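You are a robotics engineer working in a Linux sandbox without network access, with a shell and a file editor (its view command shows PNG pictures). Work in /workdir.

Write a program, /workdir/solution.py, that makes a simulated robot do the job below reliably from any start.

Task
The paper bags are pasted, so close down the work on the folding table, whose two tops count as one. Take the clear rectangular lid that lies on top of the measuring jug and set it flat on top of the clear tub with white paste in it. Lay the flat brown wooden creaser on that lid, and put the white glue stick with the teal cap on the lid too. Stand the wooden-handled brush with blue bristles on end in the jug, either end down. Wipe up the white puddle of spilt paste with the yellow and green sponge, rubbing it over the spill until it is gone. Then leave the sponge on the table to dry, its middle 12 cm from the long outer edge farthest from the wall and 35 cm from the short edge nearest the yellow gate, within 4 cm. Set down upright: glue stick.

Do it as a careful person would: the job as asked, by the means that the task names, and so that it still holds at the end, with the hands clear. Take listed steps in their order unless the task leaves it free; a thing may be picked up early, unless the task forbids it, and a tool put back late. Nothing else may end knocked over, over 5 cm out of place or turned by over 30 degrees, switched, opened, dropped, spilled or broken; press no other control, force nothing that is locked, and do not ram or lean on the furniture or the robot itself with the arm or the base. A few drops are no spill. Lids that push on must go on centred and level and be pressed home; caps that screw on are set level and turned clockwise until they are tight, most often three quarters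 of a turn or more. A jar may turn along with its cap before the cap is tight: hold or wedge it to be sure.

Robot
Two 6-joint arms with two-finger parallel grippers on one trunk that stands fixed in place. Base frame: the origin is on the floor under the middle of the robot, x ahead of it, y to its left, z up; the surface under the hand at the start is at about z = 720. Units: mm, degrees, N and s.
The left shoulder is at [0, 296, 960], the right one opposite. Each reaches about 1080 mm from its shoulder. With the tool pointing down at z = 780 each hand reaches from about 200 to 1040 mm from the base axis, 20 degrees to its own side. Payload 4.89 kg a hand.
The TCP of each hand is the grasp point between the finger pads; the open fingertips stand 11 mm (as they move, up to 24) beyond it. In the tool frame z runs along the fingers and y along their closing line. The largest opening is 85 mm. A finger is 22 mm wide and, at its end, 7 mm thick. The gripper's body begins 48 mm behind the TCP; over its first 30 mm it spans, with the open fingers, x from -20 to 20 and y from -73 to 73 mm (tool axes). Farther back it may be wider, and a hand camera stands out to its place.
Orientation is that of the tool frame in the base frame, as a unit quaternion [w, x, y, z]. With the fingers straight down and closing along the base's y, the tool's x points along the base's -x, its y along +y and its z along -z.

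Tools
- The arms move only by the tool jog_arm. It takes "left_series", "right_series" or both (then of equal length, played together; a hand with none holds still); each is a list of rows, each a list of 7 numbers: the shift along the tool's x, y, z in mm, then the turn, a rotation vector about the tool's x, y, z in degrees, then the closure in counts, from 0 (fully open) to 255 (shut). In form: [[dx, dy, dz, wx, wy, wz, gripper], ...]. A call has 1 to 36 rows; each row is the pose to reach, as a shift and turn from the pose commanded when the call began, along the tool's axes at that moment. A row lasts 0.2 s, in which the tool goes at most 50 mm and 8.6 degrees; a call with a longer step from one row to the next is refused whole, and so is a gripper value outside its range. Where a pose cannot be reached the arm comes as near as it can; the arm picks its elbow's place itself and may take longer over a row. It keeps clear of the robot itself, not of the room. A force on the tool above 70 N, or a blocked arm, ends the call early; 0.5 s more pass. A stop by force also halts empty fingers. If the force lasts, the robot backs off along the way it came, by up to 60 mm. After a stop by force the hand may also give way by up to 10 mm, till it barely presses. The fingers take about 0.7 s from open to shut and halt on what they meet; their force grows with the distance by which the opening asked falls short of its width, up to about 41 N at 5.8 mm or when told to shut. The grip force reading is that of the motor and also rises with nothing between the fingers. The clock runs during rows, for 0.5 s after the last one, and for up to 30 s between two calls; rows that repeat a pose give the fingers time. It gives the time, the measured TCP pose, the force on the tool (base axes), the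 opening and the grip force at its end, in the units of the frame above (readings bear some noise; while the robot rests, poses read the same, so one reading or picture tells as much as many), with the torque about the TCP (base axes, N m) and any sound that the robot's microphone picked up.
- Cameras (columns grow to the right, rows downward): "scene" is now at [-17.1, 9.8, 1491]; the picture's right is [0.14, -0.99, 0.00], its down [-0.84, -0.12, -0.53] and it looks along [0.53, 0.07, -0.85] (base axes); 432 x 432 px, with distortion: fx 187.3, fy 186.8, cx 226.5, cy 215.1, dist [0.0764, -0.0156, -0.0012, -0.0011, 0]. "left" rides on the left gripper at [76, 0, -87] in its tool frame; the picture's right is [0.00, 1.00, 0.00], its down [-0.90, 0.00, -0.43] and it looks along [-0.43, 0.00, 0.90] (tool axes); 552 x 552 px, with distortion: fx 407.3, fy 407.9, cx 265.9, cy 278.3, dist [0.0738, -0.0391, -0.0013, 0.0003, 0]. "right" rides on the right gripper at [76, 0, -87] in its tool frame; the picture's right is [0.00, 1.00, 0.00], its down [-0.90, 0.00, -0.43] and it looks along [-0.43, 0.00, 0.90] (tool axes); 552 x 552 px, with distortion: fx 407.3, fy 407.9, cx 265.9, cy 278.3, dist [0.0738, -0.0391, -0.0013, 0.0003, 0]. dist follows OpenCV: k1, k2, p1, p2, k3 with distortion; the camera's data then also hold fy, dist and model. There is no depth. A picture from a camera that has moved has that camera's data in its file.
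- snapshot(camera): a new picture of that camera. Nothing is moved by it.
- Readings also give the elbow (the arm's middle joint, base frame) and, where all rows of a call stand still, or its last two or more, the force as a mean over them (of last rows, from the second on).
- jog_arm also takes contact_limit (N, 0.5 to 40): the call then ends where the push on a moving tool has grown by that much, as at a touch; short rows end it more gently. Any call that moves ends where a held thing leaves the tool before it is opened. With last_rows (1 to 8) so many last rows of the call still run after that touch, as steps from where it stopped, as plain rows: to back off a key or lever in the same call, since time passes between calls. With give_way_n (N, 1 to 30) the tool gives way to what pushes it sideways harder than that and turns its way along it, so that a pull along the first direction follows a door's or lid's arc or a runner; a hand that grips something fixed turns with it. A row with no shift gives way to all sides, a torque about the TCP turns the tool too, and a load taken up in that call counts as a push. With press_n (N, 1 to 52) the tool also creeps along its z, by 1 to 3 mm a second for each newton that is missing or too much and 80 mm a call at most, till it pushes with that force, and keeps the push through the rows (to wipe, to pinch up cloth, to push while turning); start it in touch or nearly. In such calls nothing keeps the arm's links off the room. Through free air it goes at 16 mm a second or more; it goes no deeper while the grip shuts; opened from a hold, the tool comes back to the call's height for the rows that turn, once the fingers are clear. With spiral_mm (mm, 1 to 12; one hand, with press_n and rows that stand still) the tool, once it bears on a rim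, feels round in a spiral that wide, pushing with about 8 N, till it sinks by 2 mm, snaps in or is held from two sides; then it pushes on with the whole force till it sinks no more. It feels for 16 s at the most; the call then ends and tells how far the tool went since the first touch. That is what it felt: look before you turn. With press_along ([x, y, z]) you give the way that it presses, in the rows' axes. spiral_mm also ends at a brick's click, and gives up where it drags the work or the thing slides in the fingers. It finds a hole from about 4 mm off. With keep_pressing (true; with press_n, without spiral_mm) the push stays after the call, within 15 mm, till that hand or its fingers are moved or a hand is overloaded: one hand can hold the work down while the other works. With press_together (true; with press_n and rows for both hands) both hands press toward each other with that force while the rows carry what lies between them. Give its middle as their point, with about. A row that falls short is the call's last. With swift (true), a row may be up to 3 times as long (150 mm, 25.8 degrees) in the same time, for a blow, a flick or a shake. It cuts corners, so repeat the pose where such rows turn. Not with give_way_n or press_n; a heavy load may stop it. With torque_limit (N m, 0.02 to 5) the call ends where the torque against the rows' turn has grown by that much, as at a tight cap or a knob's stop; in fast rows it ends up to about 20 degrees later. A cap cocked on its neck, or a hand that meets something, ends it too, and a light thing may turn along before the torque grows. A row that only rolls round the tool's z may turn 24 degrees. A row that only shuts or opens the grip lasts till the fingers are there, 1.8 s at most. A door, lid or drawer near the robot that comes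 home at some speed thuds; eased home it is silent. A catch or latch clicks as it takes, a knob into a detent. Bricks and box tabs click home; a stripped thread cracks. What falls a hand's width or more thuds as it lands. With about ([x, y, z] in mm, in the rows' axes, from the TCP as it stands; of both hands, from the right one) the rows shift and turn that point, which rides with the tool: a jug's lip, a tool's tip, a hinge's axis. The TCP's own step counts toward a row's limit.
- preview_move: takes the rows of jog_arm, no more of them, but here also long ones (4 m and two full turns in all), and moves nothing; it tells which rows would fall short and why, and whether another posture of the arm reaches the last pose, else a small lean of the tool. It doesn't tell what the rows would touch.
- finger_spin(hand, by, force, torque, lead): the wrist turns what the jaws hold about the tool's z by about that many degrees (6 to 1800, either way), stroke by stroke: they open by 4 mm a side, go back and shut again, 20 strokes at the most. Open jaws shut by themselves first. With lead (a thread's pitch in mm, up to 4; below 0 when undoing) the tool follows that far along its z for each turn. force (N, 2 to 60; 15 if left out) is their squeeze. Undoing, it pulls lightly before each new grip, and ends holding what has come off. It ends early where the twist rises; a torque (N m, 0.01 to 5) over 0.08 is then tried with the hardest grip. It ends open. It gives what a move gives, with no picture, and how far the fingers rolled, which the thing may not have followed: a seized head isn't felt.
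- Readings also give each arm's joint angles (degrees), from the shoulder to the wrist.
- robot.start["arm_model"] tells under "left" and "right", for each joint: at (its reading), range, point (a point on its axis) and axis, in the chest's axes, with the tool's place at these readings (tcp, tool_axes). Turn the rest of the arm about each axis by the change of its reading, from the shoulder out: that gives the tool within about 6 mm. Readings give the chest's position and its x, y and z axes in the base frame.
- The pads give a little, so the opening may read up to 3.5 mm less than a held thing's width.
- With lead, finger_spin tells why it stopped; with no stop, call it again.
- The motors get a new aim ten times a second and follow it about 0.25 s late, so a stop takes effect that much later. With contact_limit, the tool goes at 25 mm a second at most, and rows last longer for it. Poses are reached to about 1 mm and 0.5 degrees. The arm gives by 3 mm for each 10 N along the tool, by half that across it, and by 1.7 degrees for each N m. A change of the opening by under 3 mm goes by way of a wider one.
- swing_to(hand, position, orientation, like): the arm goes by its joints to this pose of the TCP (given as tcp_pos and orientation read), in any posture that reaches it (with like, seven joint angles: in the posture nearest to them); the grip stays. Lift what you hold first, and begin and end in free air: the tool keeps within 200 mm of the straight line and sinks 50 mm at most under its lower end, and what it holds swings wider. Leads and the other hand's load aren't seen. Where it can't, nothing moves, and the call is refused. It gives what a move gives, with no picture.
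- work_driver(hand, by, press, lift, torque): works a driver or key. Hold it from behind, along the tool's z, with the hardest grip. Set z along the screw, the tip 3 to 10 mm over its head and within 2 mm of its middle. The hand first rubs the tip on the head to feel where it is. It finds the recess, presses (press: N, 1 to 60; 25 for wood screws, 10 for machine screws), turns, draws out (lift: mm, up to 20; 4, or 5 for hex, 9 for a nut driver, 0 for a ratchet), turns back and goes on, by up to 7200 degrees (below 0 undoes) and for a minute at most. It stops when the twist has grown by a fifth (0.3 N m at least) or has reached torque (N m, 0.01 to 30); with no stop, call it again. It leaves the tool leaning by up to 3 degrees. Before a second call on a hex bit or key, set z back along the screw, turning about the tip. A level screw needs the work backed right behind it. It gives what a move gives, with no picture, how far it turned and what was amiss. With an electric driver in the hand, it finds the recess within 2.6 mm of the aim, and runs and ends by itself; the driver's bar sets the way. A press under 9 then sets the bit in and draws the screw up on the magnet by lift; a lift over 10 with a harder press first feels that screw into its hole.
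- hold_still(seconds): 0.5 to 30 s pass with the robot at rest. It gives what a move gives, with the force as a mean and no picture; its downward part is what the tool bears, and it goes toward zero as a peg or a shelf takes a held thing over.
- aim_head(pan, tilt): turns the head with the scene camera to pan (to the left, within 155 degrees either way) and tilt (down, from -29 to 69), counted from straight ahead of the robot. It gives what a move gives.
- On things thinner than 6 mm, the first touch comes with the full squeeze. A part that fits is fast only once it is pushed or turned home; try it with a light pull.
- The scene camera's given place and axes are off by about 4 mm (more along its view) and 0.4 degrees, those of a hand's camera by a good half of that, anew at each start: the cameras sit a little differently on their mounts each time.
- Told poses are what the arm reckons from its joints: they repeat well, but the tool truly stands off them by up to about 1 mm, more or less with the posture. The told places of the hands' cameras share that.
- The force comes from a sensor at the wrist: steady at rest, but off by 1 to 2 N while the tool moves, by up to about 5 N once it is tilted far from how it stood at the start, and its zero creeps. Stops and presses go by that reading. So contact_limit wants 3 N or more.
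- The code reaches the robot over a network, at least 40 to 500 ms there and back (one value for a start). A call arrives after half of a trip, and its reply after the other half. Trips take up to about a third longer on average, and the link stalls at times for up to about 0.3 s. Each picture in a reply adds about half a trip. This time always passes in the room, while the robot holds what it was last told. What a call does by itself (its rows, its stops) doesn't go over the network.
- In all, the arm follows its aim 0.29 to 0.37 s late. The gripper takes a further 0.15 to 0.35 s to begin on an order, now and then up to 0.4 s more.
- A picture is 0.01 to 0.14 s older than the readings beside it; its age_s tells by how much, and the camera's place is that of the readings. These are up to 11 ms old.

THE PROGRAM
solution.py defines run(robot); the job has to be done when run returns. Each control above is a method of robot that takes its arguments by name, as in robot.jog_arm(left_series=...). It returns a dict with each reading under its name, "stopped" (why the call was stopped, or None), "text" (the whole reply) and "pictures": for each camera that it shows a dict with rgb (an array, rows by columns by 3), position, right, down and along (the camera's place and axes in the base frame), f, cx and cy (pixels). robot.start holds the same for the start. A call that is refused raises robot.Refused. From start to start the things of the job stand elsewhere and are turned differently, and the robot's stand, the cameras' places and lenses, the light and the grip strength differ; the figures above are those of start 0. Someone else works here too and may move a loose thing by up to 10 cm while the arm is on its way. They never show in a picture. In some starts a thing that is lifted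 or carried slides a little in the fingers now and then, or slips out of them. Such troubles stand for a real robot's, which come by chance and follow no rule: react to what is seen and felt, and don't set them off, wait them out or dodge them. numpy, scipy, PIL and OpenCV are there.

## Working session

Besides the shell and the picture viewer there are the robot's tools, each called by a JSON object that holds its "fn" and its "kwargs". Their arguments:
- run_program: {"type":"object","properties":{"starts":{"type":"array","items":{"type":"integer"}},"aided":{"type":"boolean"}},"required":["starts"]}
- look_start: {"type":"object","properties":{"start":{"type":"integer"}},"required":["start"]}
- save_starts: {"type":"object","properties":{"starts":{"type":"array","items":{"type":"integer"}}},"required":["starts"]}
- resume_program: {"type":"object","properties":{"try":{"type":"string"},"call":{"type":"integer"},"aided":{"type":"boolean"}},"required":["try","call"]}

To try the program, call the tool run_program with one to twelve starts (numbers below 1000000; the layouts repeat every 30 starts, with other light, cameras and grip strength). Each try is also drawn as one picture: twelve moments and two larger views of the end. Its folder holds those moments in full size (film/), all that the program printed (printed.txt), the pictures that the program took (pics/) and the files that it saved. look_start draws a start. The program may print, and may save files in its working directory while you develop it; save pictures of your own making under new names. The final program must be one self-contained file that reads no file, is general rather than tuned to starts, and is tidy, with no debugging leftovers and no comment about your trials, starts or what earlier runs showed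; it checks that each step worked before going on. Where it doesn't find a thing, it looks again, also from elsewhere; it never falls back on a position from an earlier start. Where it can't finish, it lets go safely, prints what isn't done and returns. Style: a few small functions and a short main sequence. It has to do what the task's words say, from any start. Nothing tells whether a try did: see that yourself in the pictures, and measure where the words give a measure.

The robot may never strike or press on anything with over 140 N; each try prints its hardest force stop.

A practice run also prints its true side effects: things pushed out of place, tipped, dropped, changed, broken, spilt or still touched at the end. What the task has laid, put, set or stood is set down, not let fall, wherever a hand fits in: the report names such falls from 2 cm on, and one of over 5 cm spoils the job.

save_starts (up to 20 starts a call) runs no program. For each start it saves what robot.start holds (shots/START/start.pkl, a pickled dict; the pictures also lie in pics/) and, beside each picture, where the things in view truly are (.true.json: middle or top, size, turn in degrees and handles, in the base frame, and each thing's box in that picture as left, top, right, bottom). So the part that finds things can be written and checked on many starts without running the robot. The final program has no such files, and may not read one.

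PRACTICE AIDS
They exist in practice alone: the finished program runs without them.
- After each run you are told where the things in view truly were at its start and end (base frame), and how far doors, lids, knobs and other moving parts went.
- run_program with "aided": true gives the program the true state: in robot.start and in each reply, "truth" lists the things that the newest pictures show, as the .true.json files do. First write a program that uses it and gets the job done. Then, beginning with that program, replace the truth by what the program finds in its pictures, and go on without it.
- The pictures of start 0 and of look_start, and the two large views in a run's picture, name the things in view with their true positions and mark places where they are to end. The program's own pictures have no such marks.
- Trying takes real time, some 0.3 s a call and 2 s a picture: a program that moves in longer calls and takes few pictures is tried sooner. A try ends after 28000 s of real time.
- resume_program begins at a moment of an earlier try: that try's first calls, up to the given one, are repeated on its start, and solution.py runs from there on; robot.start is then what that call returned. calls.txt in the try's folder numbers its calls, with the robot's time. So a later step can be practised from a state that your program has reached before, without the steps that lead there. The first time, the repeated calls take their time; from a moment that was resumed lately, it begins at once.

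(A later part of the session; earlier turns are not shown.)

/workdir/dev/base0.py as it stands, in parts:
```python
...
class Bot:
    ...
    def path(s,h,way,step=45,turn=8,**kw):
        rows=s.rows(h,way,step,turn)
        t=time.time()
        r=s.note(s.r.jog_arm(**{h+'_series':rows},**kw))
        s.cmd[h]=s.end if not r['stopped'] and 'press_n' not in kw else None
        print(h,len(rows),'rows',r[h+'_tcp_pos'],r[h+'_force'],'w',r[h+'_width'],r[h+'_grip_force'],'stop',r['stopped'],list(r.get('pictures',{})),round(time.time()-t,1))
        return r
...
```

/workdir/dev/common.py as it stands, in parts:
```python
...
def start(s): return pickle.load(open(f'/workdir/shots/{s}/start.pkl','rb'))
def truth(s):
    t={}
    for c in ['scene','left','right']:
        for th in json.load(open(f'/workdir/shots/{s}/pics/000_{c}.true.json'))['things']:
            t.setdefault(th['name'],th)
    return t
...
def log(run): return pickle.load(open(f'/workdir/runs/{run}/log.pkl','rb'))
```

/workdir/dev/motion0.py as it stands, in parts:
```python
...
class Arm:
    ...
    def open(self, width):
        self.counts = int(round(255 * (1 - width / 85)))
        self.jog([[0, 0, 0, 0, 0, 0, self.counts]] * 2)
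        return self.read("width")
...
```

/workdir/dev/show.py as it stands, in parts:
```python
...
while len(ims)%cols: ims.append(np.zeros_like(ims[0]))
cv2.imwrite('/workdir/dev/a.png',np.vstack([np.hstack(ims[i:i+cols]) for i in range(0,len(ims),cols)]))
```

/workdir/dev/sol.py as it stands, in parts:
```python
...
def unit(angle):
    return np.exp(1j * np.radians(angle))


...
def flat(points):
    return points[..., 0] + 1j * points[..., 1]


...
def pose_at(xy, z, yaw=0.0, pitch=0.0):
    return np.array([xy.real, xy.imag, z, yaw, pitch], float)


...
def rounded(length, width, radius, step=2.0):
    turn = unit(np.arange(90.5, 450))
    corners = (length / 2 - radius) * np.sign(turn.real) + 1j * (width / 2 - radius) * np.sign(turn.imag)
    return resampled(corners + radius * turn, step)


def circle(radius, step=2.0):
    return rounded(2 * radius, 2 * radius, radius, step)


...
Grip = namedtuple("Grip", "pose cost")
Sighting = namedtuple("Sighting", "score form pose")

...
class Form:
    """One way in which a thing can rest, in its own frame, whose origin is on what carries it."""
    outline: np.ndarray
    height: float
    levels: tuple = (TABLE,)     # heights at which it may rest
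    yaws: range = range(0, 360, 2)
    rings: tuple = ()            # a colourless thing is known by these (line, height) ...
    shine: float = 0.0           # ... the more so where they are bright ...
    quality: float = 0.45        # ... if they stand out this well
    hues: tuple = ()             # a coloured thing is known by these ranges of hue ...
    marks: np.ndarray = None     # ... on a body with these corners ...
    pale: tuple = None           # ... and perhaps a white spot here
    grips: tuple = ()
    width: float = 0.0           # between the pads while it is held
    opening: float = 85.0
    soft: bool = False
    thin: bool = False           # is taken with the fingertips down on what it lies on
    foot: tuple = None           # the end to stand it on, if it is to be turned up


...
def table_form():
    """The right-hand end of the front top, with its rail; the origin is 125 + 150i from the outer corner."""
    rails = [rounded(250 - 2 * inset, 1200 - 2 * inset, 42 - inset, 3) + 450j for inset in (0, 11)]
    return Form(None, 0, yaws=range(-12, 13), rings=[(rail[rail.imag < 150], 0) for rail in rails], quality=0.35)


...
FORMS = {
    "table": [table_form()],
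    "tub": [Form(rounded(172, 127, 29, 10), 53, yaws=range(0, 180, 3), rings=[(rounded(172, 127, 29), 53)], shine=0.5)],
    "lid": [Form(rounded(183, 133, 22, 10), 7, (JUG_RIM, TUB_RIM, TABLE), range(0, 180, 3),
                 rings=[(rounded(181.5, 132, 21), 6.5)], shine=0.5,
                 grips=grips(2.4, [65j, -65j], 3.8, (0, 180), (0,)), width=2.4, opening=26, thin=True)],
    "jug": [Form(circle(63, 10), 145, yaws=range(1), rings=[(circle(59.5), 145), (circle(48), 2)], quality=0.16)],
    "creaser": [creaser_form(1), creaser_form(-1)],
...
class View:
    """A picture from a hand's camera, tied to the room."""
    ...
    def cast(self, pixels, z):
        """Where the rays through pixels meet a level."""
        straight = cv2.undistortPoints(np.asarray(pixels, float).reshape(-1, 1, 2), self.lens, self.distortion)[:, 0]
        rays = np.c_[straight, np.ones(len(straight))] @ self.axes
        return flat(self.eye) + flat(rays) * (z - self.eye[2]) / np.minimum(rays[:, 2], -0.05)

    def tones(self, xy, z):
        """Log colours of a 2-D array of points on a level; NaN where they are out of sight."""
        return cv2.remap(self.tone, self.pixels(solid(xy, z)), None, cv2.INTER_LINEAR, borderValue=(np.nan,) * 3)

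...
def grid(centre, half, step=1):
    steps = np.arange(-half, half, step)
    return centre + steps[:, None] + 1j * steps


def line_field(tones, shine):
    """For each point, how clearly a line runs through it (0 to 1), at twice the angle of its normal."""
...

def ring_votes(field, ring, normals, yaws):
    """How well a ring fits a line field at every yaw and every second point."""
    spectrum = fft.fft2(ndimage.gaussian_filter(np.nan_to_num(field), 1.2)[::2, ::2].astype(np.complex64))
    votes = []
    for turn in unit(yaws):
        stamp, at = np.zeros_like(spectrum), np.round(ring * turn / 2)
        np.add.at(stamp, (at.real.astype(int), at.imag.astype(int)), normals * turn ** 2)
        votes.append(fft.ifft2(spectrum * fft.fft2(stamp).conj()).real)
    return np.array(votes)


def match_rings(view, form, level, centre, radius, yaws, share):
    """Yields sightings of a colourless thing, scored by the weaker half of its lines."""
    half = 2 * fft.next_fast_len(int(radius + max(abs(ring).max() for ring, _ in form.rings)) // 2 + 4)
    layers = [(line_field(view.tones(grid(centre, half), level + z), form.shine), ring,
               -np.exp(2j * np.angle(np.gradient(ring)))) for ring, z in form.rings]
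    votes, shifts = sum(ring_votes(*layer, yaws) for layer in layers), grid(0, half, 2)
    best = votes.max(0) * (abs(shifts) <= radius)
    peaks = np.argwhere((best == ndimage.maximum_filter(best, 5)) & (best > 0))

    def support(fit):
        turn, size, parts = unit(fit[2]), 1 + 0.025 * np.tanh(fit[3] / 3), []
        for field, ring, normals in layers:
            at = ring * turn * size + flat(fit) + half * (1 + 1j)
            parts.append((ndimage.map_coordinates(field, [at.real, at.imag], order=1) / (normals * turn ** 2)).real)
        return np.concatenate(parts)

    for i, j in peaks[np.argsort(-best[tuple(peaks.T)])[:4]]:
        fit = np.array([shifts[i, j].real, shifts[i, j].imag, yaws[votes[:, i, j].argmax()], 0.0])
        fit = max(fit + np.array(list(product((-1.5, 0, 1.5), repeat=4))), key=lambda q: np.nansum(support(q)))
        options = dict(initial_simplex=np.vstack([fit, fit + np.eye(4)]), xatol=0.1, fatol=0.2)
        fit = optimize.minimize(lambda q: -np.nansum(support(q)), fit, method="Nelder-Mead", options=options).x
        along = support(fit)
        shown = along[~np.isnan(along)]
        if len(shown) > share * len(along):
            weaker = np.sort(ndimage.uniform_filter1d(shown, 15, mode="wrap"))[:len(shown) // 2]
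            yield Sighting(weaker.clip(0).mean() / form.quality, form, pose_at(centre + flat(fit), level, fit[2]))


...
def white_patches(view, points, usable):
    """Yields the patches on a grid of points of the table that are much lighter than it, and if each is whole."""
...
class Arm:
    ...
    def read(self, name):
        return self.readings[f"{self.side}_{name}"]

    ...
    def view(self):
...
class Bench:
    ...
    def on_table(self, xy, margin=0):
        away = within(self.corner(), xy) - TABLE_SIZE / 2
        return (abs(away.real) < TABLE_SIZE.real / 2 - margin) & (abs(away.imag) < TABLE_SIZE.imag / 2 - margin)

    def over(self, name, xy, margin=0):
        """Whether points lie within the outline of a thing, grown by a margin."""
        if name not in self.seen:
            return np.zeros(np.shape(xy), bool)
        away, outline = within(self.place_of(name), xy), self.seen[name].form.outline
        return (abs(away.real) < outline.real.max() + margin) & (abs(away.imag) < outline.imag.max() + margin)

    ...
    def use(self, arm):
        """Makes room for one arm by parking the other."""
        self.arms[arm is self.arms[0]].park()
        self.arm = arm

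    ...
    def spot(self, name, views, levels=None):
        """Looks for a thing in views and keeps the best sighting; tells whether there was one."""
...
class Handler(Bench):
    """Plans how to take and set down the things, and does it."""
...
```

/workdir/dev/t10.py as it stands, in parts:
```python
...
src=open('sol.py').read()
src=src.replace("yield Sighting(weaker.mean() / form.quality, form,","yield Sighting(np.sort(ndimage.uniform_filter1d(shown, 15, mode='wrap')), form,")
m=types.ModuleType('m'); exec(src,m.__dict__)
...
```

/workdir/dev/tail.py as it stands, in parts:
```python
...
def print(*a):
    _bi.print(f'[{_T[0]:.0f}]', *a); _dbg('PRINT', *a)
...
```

View /workdir/runs/011_start5/film.png

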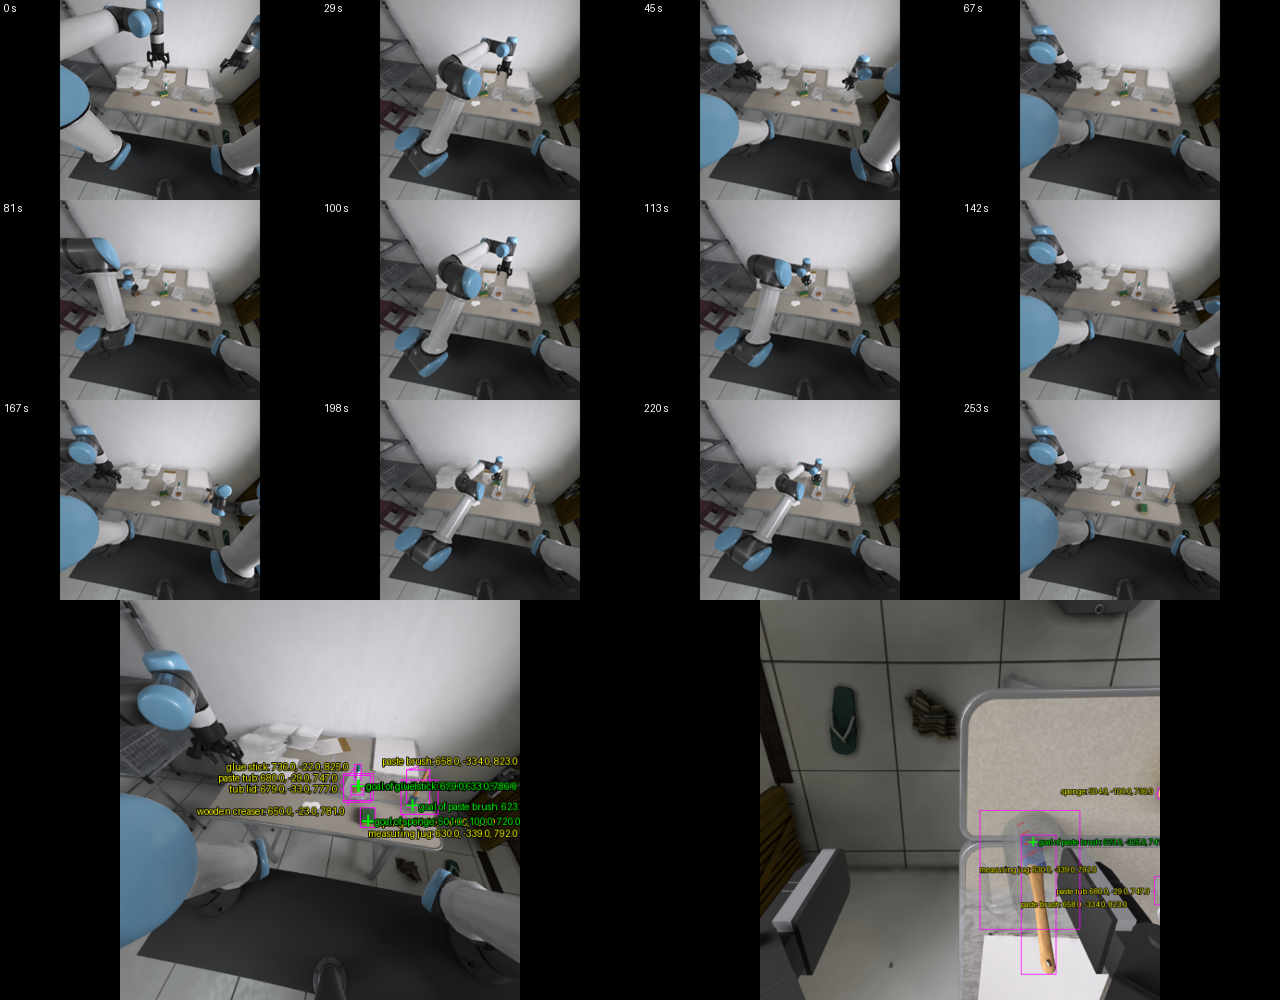

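```bash
cd /workdir && grep -n "PIC" runs/011_start7/debug.txt | sed -n 14,32p; python - <<'E'
import sys; sys.path.insert(0,'dev')
from common import *
import re
ims=[]
for s in range(8):
    txt=open(f'runs/011_start{s}/debug.txt').read().split('\n'); L=log(f'011_start{s}'); idx=[]
    for k,l in enumerate(txt):
        if 'spot jug' in l or 'still_there jug' in l:
            m=re.search(r'PIC (\d+)',txt[k-1])
            if m: idx.append((int(m.group(1)),l))
    st=[k for k,(i,l) in enumerate(idx) if 'still' in l][0]
    for i,l in idx[st-1:st+2]:
        im=cv2.resize(L[i]['pic']['rgb'][:,:,::-1],(330,330),interpolation=cv2.INTER_AREA); cv2.putText(im,f'{s}/{i} '+l[6:40],(3,14),0,.45,(0,255,255),1); ims.append(im)
cv2.imwrite('dev/a.png',np.vstack([np.hstack(ims[i:i+6]) for i in range(0,24,6)]))
E
```

```text
67:[81]   PIC 13 #41 find/close_up/look
71:[81]   PIC 14 #42 find/close_up/look
76:[85]   PIC 15 #44 find/close_up/look
80:[88]   PIC 16 #46 put/pick/approach
86:[98]   PIC 17 #50 put/lower/approach
93:[106]   PIC 18 #55 find/close_up/look
98:[110]   PIC 19 #57 find/close_up/look
101:[112]   PIC 20 #59 find/close_up/look
106:[122]   PIC 21 #62 stand_brush/pick/approach
113:[134]   PIC 22 #67 stand_brush/lower/approach
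116:[137]   PIC 23 #69 find/close_up/look
119:[139]   PIC 24 #71 approach/find/look
128:[155]   PIC 25 #77 find/close_up/look
131:[158]   PIC 26 #79 find/close_up/look
135:[163]   PIC 27 #81 stand_brush/pick/approach
138:[166]   PIC 28 #83 find/close_up/look
141:[170]   PIC 29 #85 approach/find/look
144:[174]   PIC 30 #87 find/close_up/look
148:[178]   PIC 31 #89 stand_brush/pick/approach
```

View /workdir/dev/a.png

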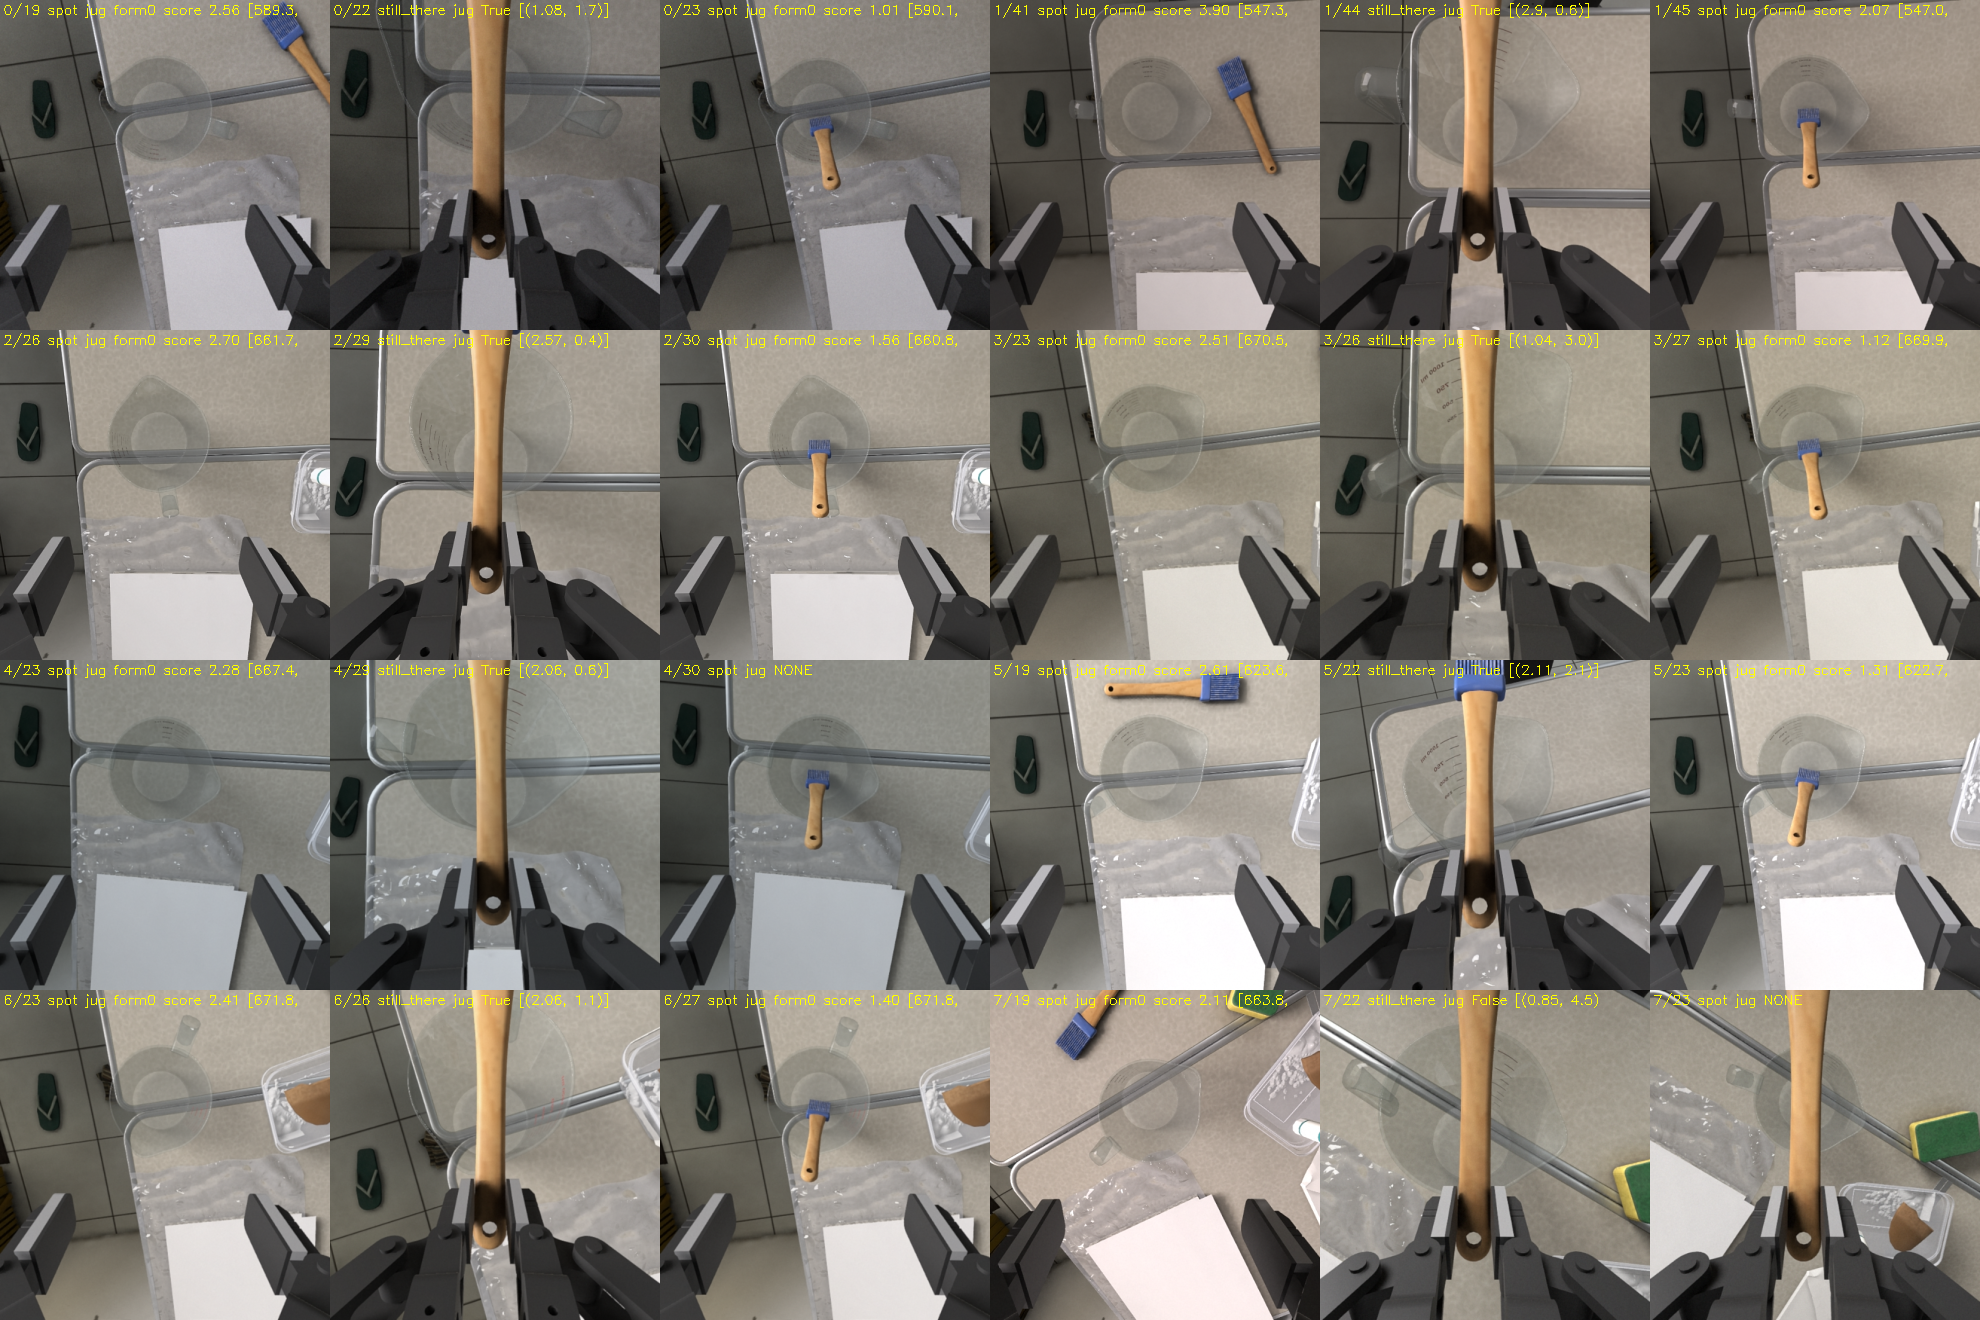

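```bash
cd /workdir/dev && cat > jugdata.py <<'E'
from common import *
import re, sol
from sol import *
np.set_printoptions(suppress=True,linewidth=200)
def V(e): return View(e['pic'],e['screens'])
def jugpics(run):
    txt=open(f'/workdir/runs/{run}/debug.txt').read().split('\n'); L=log(run); out=[]
    c=[complex(*map(float,re.search(r'\[([\d.-]+), ([\d.-]+), 720',l).groups())) for l in txt if 'spot jug form' in l][0]
    for k,l in enumerate(txt):
        if 'spot jug' in l or 'still_there jug' in l:
            m=re.search(r'PIC (\d+)',txt[k-1])
            if m and 'survey' not in txt[k-1]: out.append((int(m.group(1)),L[int(m.group(1))],c))
    return out
E
python - <<'E'
from jugdata import *
import matplotlib; matplotlib.use('Agg'); import matplotlib.pyplot as plt
fig,ax=plt.subplots(4,8,figsize=(22,11))
for s in range(8):
    i,e,c=jugpics(f'011_start{s}')[0]; v=V(e)
    for k,(z,r0) in enumerate(((865,59.5),(722,48))):
        r=np.arange(r0-18,r0+18,.5); T=v.tones(c+r[None]*unit(np.arange(0,360,1.))[:,None],z)
        g=T.mean(2); g=g-np.nanmedian(g,1,keepdims=True); ax[2*k,s].imshow(g,vmin=-.15,vmax=.15,cmap='gray',aspect='auto',extent=[r[0],r[-1],360,0])
        for ch,col in enumerate('rgb'):
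            p=np.nanmedian(T[...,ch]-np.nanmedian(T[...,ch],1,keepdims=True),0); ax[2*k+1,s].plot(r,p,col)
plt.tight_layout(); plt.savefig('a.png',dpi=80)
E
```

```text
Traceback (most recent call last):
  File "<stdin>", line 2, in <module>
ModuleNotFoundError: No module named 'matplotlib'
```

View /workdir/dev/a.png

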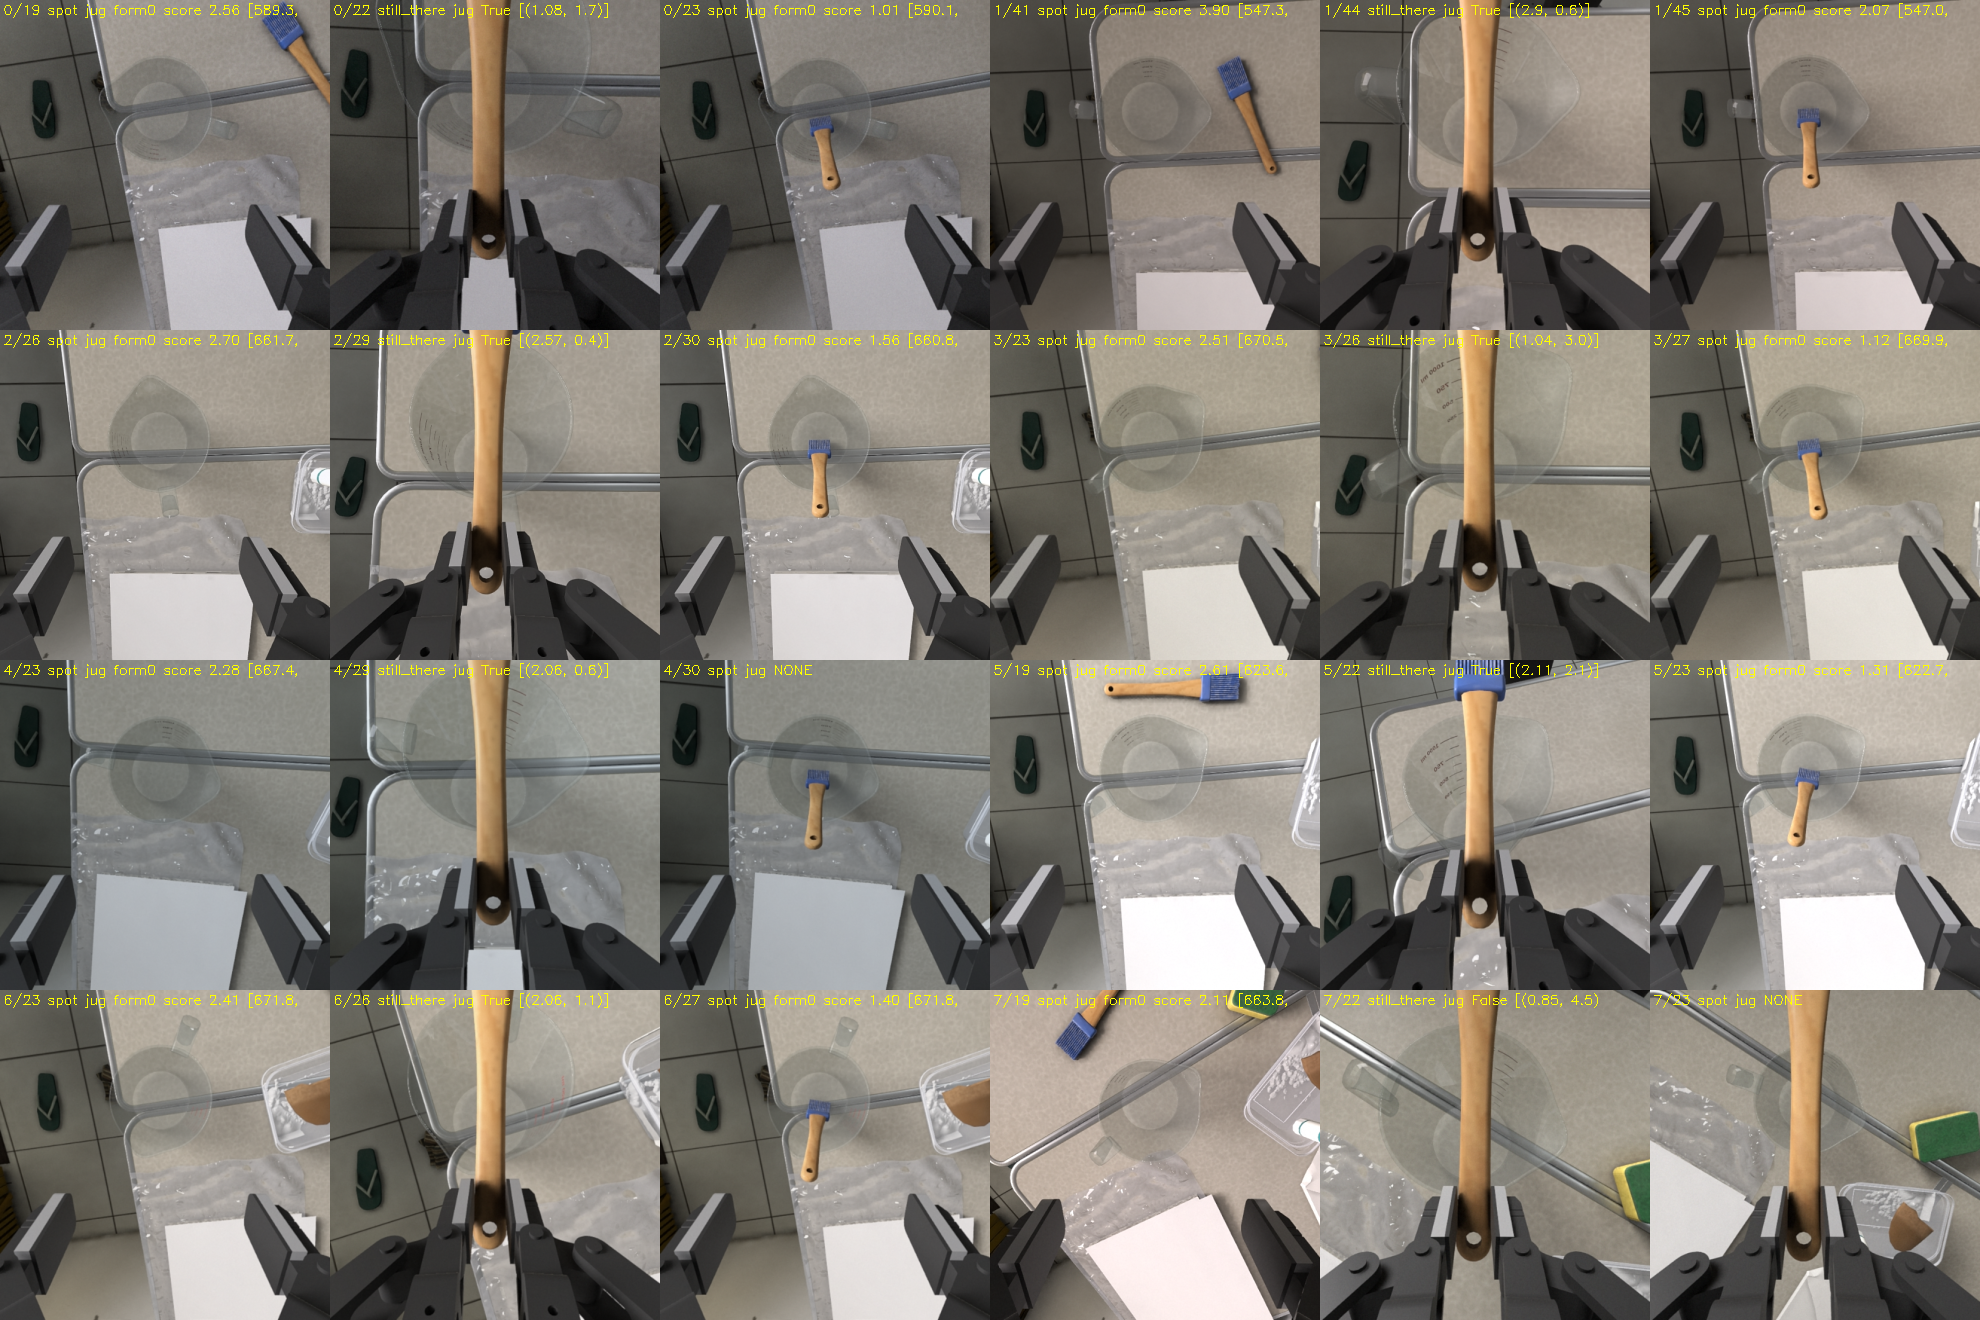

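```bash
cd /workdir/dev && python - <<'E'
from jugdata import *
rows=[[],[],[],[]]
for s in range(8):
    i,e,c=jugpics(f'011_start{s}')[0]; v=V(e)
    for k,(z,r0) in enumerate(((865,59.5),(722,48))):
        r=np.arange(r0-18,r0+18,.25); T=v.tones(c+r[None]*unit(np.arange(0,360,2.))[:,None],z)
        g=T.mean(2); g=g-np.nanmedian(g,1,keepdims=True); rows[2*k].append(np.nan_to_num(128+g*900).clip(0,255))
        h=T[...,0]-T[...,1]; h=h-np.nanmedian(h,1,keepdims=True); rows[2*k+1].append(np.nan_to_num(128+h*3000).clip(0,255))
        if s in (0,4,7): print(s,k,np.round(100*np.nanmedian(g,0)[24:-24:6]).astype(int),np.round(100*np.nanmedian(h,0)[24:-24:6],1))
cv2.imwrite('a.png',np.vstack([np.hstack([np.pad(x,2) for x in r]) for r in rows]).astype(np.uint8))
E
```

```text
0 0 [ -9 -10  -9  -8  -8  -8  -8  -3   2   3   4   4   4   3   3   3] [-0.5 -0.5 -0.6 -0.7 -0.5 -0.5 -0.6 -0.8 -0.4  0.4  0.8  1.   1.   0.9  0.7  0.8]
0 1 [ 1  1  1  2  2  2  3  4  2 -3 -5 -5 -4 -4 -4 -3] [-0.2 -0.2 -0.2 -0.1 -0.1 -0.1 -0.   0.   0.1  0.1  0.1  0.   0.   0.2  0.3  0.1]
4 0 [-11 -11 -10 -10 -10 -10  -9  -5   1   4   5   5   5   5   5   6] [-0.3 -0.3 -0.3 -0.4 -0.4 -0.4 -0.5 -0.5 -0.4  0.4  1.   1.1  1.1  1.1  1.2  1.2]
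4 1 [ 1  1  1  1  1  2  2  3  1 -3 -6 -6 -5 -4 -3 -3] [-0.1 -0.1 -0.2 -0.2 -0.2 -0.1 -0.1 -0.1  0.  -0.  -0.   0.2  0.1  0.1  0.1  0.1]
7 0 [-6 -6 -5 -6 -7 -7 -7 -4  1  4  5  5  5  5  5  5] [-0.3 -0.4 -0.4 -0.5 -0.4 -0.4 -0.5 -0.6 -0.6  0.1  0.8  0.9  1.   1.   1.1  1.1]
7 1 [ 1  1  1  1  2  2  3  4  2 -3 -6 -5 -5 -4 -4 -3] [-0.1 -0.1 -0.2 -0.2 -0.1 -0.1 -0.2 -0.2 -0.1 -0.   0.1  0.2  0.2  0.2  0.2  0.2]
```

View /workdir/dev/a.png

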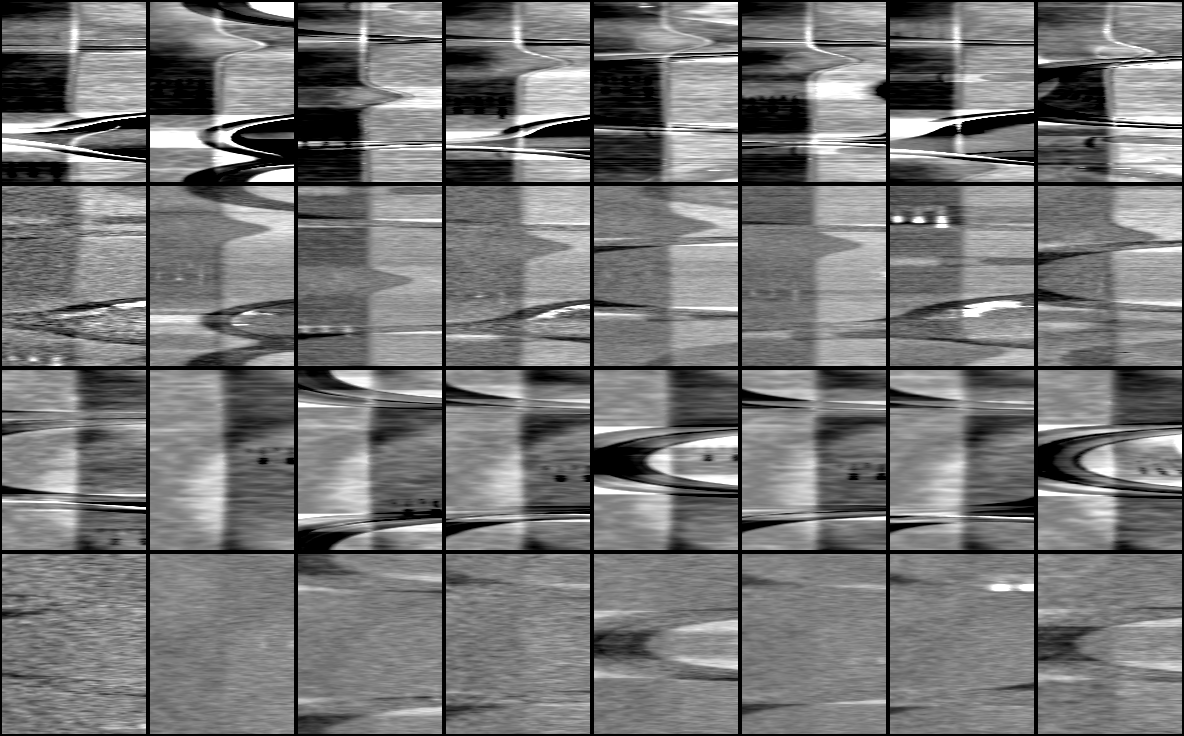

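```bash
cd /workdir/dev && python - <<'E'
s=open('sol.py').read()
def rep(a,b,n=1):
    global s
    assert s.count(a)==n,(s.count(a),a)
    s=s.replace(a,b)
rep('''    rings: tuple = ()            # a colourless thing is known by these (line, height) ...
    shine: float = 0.0           # ... the more so where they are bright ...
''','''    rings: tuple = ()            # a colourless thing is known by these ...
''')
rep('''Sighting = namedtuple(''','''Ring = namedtuple("Ring", "line height shine step", defaults=(0, None))
Sighting = namedtuple(''')
rep('rings=[(rail[rail.imag < 150], 0) for','rings=[Ring(rail[rail.imag < 150], 0) for')
rep('rings=[(rounded(172, 127, 29), 53)], shine=0.5)','rings=[Ring(rounded(172, 127, 29), 53, 0.5)])')
rep('rings=[(rounded(181.5, 132, 21), 6.5)], shine=0.5,','rings=[Ring(rounded(181.5, 132, 21), 6.5, 0.5)],')
rep('rings=[(circle(59.5), 145), (circle(48), 2)], quality=0.16)','quality=0.16,\n                 rings=[Ring(circle(60.5), 145, step=(350, -350, 0)), Ring(circle(48.5), 2, step=(-20, -20, -20))])')
rep('''def ring_votes(field, ring, normals, yaws):
    """How well a ring fits a line field at every yaw and every second point."""
''','''def step_field(tones, mix):
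    """For each point, how clearly a mix of the colours takes a faint step there (0 to 1), and which way is up."""
    dx, dy = np.gradient(cv2.GaussianBlur(tones @ np.float32(mix), (0, 0), 1.8))
    return 2 * (dx + 1j * dy) / (1 + dx ** 2 + dy ** 2)


def ring_layer(view, ring, points, level):
    """The field in which a ring shows, its line, and what the field should be along that line."""
    tones, normals = view.tones(points, level + ring.height), -1j * np.exp(1j * np.angle(np.gradient(ring.line)))
    if ring.step:
        return step_field(tones, ring.step), ring.line, normals
    return line_field(tones, ring.shine), ring.line, normals ** 2


def ring_votes(field, ring, normals, yaws):
    """How well a ring fits a field at every yaw and every second point."""
''')
rep('max(abs(ring).max() for ring, _ in form.rings)','max(abs(ring.line).max() for ring in form.rings)')
rep('''    layers = [(line_field(view.tones(grid(centre, half), level + z), form.shine), ring,
               -np.exp(2j * np.angle(np.gradient(ring)))) for ring, z in form.rings]
''','''    layers = [ring_layer(view, ring, grid(centre, half), level) for ring in form.rings]
''')
open('sol.py','w').write(s)
E
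cat > t13.py <<'E'
from jugdata import *
import types, pickle, sys
src=open('sol.py').read().replace("yield Sighting(weaker.clip(0).mean() / form.quality, form,","yield Sighting(np.sort(ndimage.uniform_filter1d(shown, 15, mode='wrap')), form,")
m=types.ModuleType('m'); exec(src,m.__dict__); f=m.FORMS['jug'][0]; R=[]
for s in range(8):
    run=f'011_start{s}'; J=jugpics(run); c=J[0][2]; ji=[j[0] for j in J]
    for i,e in enumerate(log(run)):
        if i not in ji and (e['pose'][2]<970 or i%2): continue
        v=V(e); depth=v.eye[2]-865; centre=v.cast([v.lens[0,2],250],865)[0]
        if 'approach' in e['tag'] and 'find' not in e['tag'] and i in ji:
            for d in (0,30,-30,30j,-30j,70,-70j): 
                for q in m.match_rings(v,f,720,c+d,9,np.zeros(1),0.25): R.append((f'{s}/{i}h',abs(flat(q.pose)-c),q.score,'H'))
        else:
            for q in m.match_rings(v,f,720,centre,depth*.62,np.zeros(1),0.7): R.append((f'{s}/{i}'+('j' if i in ji else ''),abs(flat(q.pose)-c),q.score,'S'))
pickle.dump(R,open('R.pkl','wb'))
W={'half':lambda a:a[:len(a)//2].clip(0).mean(),'mean':lambda a:a.mean(),'23':lambda a:a[:len(a)*3//4].mean()}
for kind in 'HS':
  for k,g in W.items():
    T={}
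    for r in R:
        if r[3]==kind and r[1]<8: T[r[0]]=max(T.get(r[0],-9),round(float(g(r[2])),2))
    F=sorted([(round(float(g(r[2])),2),r[0],int(r[1])) for r in R if r[3]==kind and r[1]>=8])[::-1]
    print(kind,k,'TRUE',len(T),sorted((v,t) for t,v in T.items())[:12],'med',np.median(list(T.values())),'\n      FALSE',F[:7])
E
time python t13.py
```

```text
H half TRUE 9 [(0.47, '3/26h'), (0.51, '7/32h'), (0.52, '0/22h'), (0.56, '1/44h'), (0.57, '7/22h'), (0.6, '5/22h'), (0.62, '2/29h'), (0.63, '6/26h'), (0.7, '4/29h')] med 0.57 
      FALSE [(0.17, '2/29h', 20), (0.11, '6/26h', 62), (0.11, '6/26h', 23), (0.09, '1/44h', 71), (0.08, '5/22h', 37), (0.07, '7/32h', 69), (0.07, '7/32h', 62)]
H mean TRUE 9 [(0.66, '3/26h'), (0.67, '0/22h'), (0.72, '7/32h'), (0.73, '1/44h'), (0.76, '7/22h'), (0.78, '5/22h'), (0.78, '6/26h'), (0.8, '2/29h'), (0.83, '4/29h')] med 0.76 
      FALSE [(0.33, '2/29h', 20), (0.31, '6/26h', 62), (0.31, '6/26h', 23), (0.28, '0/22h', 20), (0.27, '1/44h', 43), (0.26, '0/22h', 64), (0.26, '0/22h', 56)]
H 23 TRUE 9 [(0.57, '3/26h'), (0.6, '0/22h'), (0.63, '7/32h'), (0.66, '1/44h'), (0.69, '7/22h'), (0.71, '5/22h'), (0.72, '6/26h'), (0.73, '2/29h'), (0.78, '4/29h')] med 0.69 
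      FALSE [(0.25, '2/29h', 20), (0.2, '6/26h', 62), (0.2, '6/26h', 23), (0.14, '5/22h', 26), (0.13, '5/22h', 37), (0.13, '3/26h', 34), (0.12, '2/29h', 70)]
S half TRUE 60 [(0.11, '4/32'), (0.12, '3/0'), (0.13, '4/64'), (0.14, '4/38'), (0.16, '5/20'), (0.17, '6/0'), (0.18, '2/0'), (0.21, '4/4'), (0.22, '4/58'), (0.27, '4/0'), (0.35, '4/46'), (0.37, '4/31j')] med 0.43 
      FALSE [(0.21, '7/2', 242), (0.19, '4/58', 318), (0.19, '1/20', 491), (0.18, '4/34', 381), (0.18, '2/12', 320), (0.18, '1/8', 506), (0.18, '1/14', 491)]
S mean TRUE 60 [(0.34, '4/32'), (0.34, '4/64'), (0.34, '6/0'), (0.35, '5/20'), (0.36, '2/0'), (0.37, '3/0'), (0.38, '4/38'), (0.42, '4/4'), (0.47, '4/58'), (0.5, '4/0'), (0.58, '5/0'), (0.59, '4/46')] med 0.665 
      FALSE [(0.41, '4/34', 381), (0.4, '6/6', 581), (0.4, '4/58', 318), (0.4, '3/2', 571), (0.4, '2/12', 320), (0.39, '5/28', 268), (0.39, '3/34', 353)]
S 23 TRUE 60 [(0.14, '5/20'), (0.15, '4/32'), (0.15, '4/64'), (0.17, '2/0'), (0.17, '6/0'), (0.2, '4/38'), (0.22, '3/0'), (0.25, '4/4'), (0.32, '4/58'), (0.36, '4/0'), (0.46, '5/0'), (0.47, '4/46')] med 0.57 
      FALSE [(0.28, '7/2', 242), (0.28, '1/8', 506), (0.27, '4/58', 318), (0.27, '4/34', 381), (0.27, '1/8', 490), (0.26, '6/6', 581), (0.26, '3/6', 565)]<string>:297: RuntimeWarning: invalid value encountered in divide

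real	0m31.447s
user	0m30.230s
sys	0m2.232s
```

```bash
cd /workdir/dev && sed -i 's|return 2 \* (dx + 1j \* dy) / (1 + dx \*\* 2 + dy \*\* 2)|return (dx + 1j * dy) * (2 / (1 + dx ** 2 + dy ** 2))|; s/quality=0.16/quality=0.27/' sol.py && cat > t14.py <<'E'
from jugdata import *
class Rb:
    def __init__(s,d): s.start=d
ims=[]
for s in range(8):
    L=log(f'011_start{s}'); b=Handler(Rb(start(s))); views=[V(e) for e in L[:4]]; b.spot('table',views[:1]); t=truth(s); tb=flat(np.array(t['folding table']['top']))
    b.seen['tub']=Sighting(1,FORMS['tub'][0],pose_at(flat(np.array(t['paste tub']['centre'])),720,t['paste tub']['yaw']))
    out=[]
    for k,v in enumerate(views):
        pts=grid(flat(v.eye),450,3)
        for p,whole in white_patches(v,pts,b.on_table(pts,15)):
            a=9*len(p); sp=2*abs(p-p.mean()).max()
            if 1500<a<15000: out.append(f"v{k} {np.round(p.mean()-tb)} a{a} r{a/sp**2:.2f}{'W' if whole else ''}{'T' if b.over('tub',p.mean()) else ''}")
    print(s,' | '.join(out))
for s,i in ((5,2),(5,3),(2,31),(2,34),(1,46),(1,49)): ims.append(log(f'011_start{s}')[i]['pic']['rgb'][:,:,::-1])
cv2.imwrite('a.png',np.vstack([np.hstack(ims[:3]),np.hstack(ims[3:])]))
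E
python t14.py
```

```text
0 v1 (-70-57j) a4284 r0.28WT | v2 (-284+56j) a5643 r0.53W | v2 (-75-67j) a5292 r0.25WT | v2 (166-314j) a4869 r0.21 | v3 (-72-69j) a2673 r0.28WT | v3 (143-78j) a10836 r0.24 | v3 (161+478j) a14409 r0.32 | v3 (372+365j) a3132 r0.31
1 v1 (-44+33j) a2781 r0.39W | v2 (-283+69j) a4851 r0.42W | v2 (-40+263j) a5121 r0.22 | v2 (116-26j) a12735 r0.34W | v2 (112-339j) a11502 r0.36
2 v0 (82-418j) a14283 r0.17W | v1 (-272+35j) a2637 r0.53 | v2 (-283+55j) a5634 r0.54W | v2 (-81+297j) a4563 r0.38 | v2 (84-60j) a2295 r0.31W | v2 (84-8j) a2295 r0.31W | v2 (86-318j) a2763 r0.44 | v3 (-265+50j) a2313 r0.23 | v3 (86-64j) a2610 r0.24
3 v0 (84-420j) a12861 r0.14W | v1 (-272+37j) a2313 r0.48 | v2 (-284+55j) a5670 r0.53W | v2 (-81+297j) a4734 r0.40 | v2 (84-61j) a2133 r0.30W | v2 (84-9j) a2295 r0.31W | v2 (86-318j) a2475 r0.42 | v3 (-267+52j) a2448 r0.27 | v3 (85-65j) a2502 r0.21
4 v1 (-73-42j) a4347 r0.37WT | v2 (-281+55j) a5580 r0.53W | v2 (-61+260j) a3600 r0.31 | v2 (-71-57j) a3078 r0.28WT | v2 (118-35j) a12402 r0.34W | v2 (114-340j) a9954 r0.36 | v3 (-75-59j) a2835 r0.22WT | v3 (140+457j) a3906 r0.27
5 v2 (-282+56j) a5436 r0.53W | v2 (-59+291j) a9765 r0.38 | v2 (115-31j) a12852 r0.37W | v2 (119-310j) a4887 r0.38 | v3 (130+483j) a9333 r0.30 | v3 (336+373j) a1503 r0.47
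6 v0 (80-418j) a14994 r0.17W | v1 (-274+37j) a2682 r0.46 | v2 (-279+56j) a5625 r0.54W | v2 (-81+298j) a4023 r0.31 | v2 (85-57j) a2016 r0.32W | v2 (85-7j) a1998 r0.30W | v2 (88-319j) a2538 r0.43 | v3 (-265+52j) a2889 r0.30 | v3 (86-61j) a2043 r0.28
7 v2 (-282+60j) a5652 r0.53W | v2 (-47+261j) a4320 r0.25 | v2 (119-29j) a12528 r0.34W | v2 (114-335j) a10260 r0.37 | v3 (143+458j) a3681 r0.28
```

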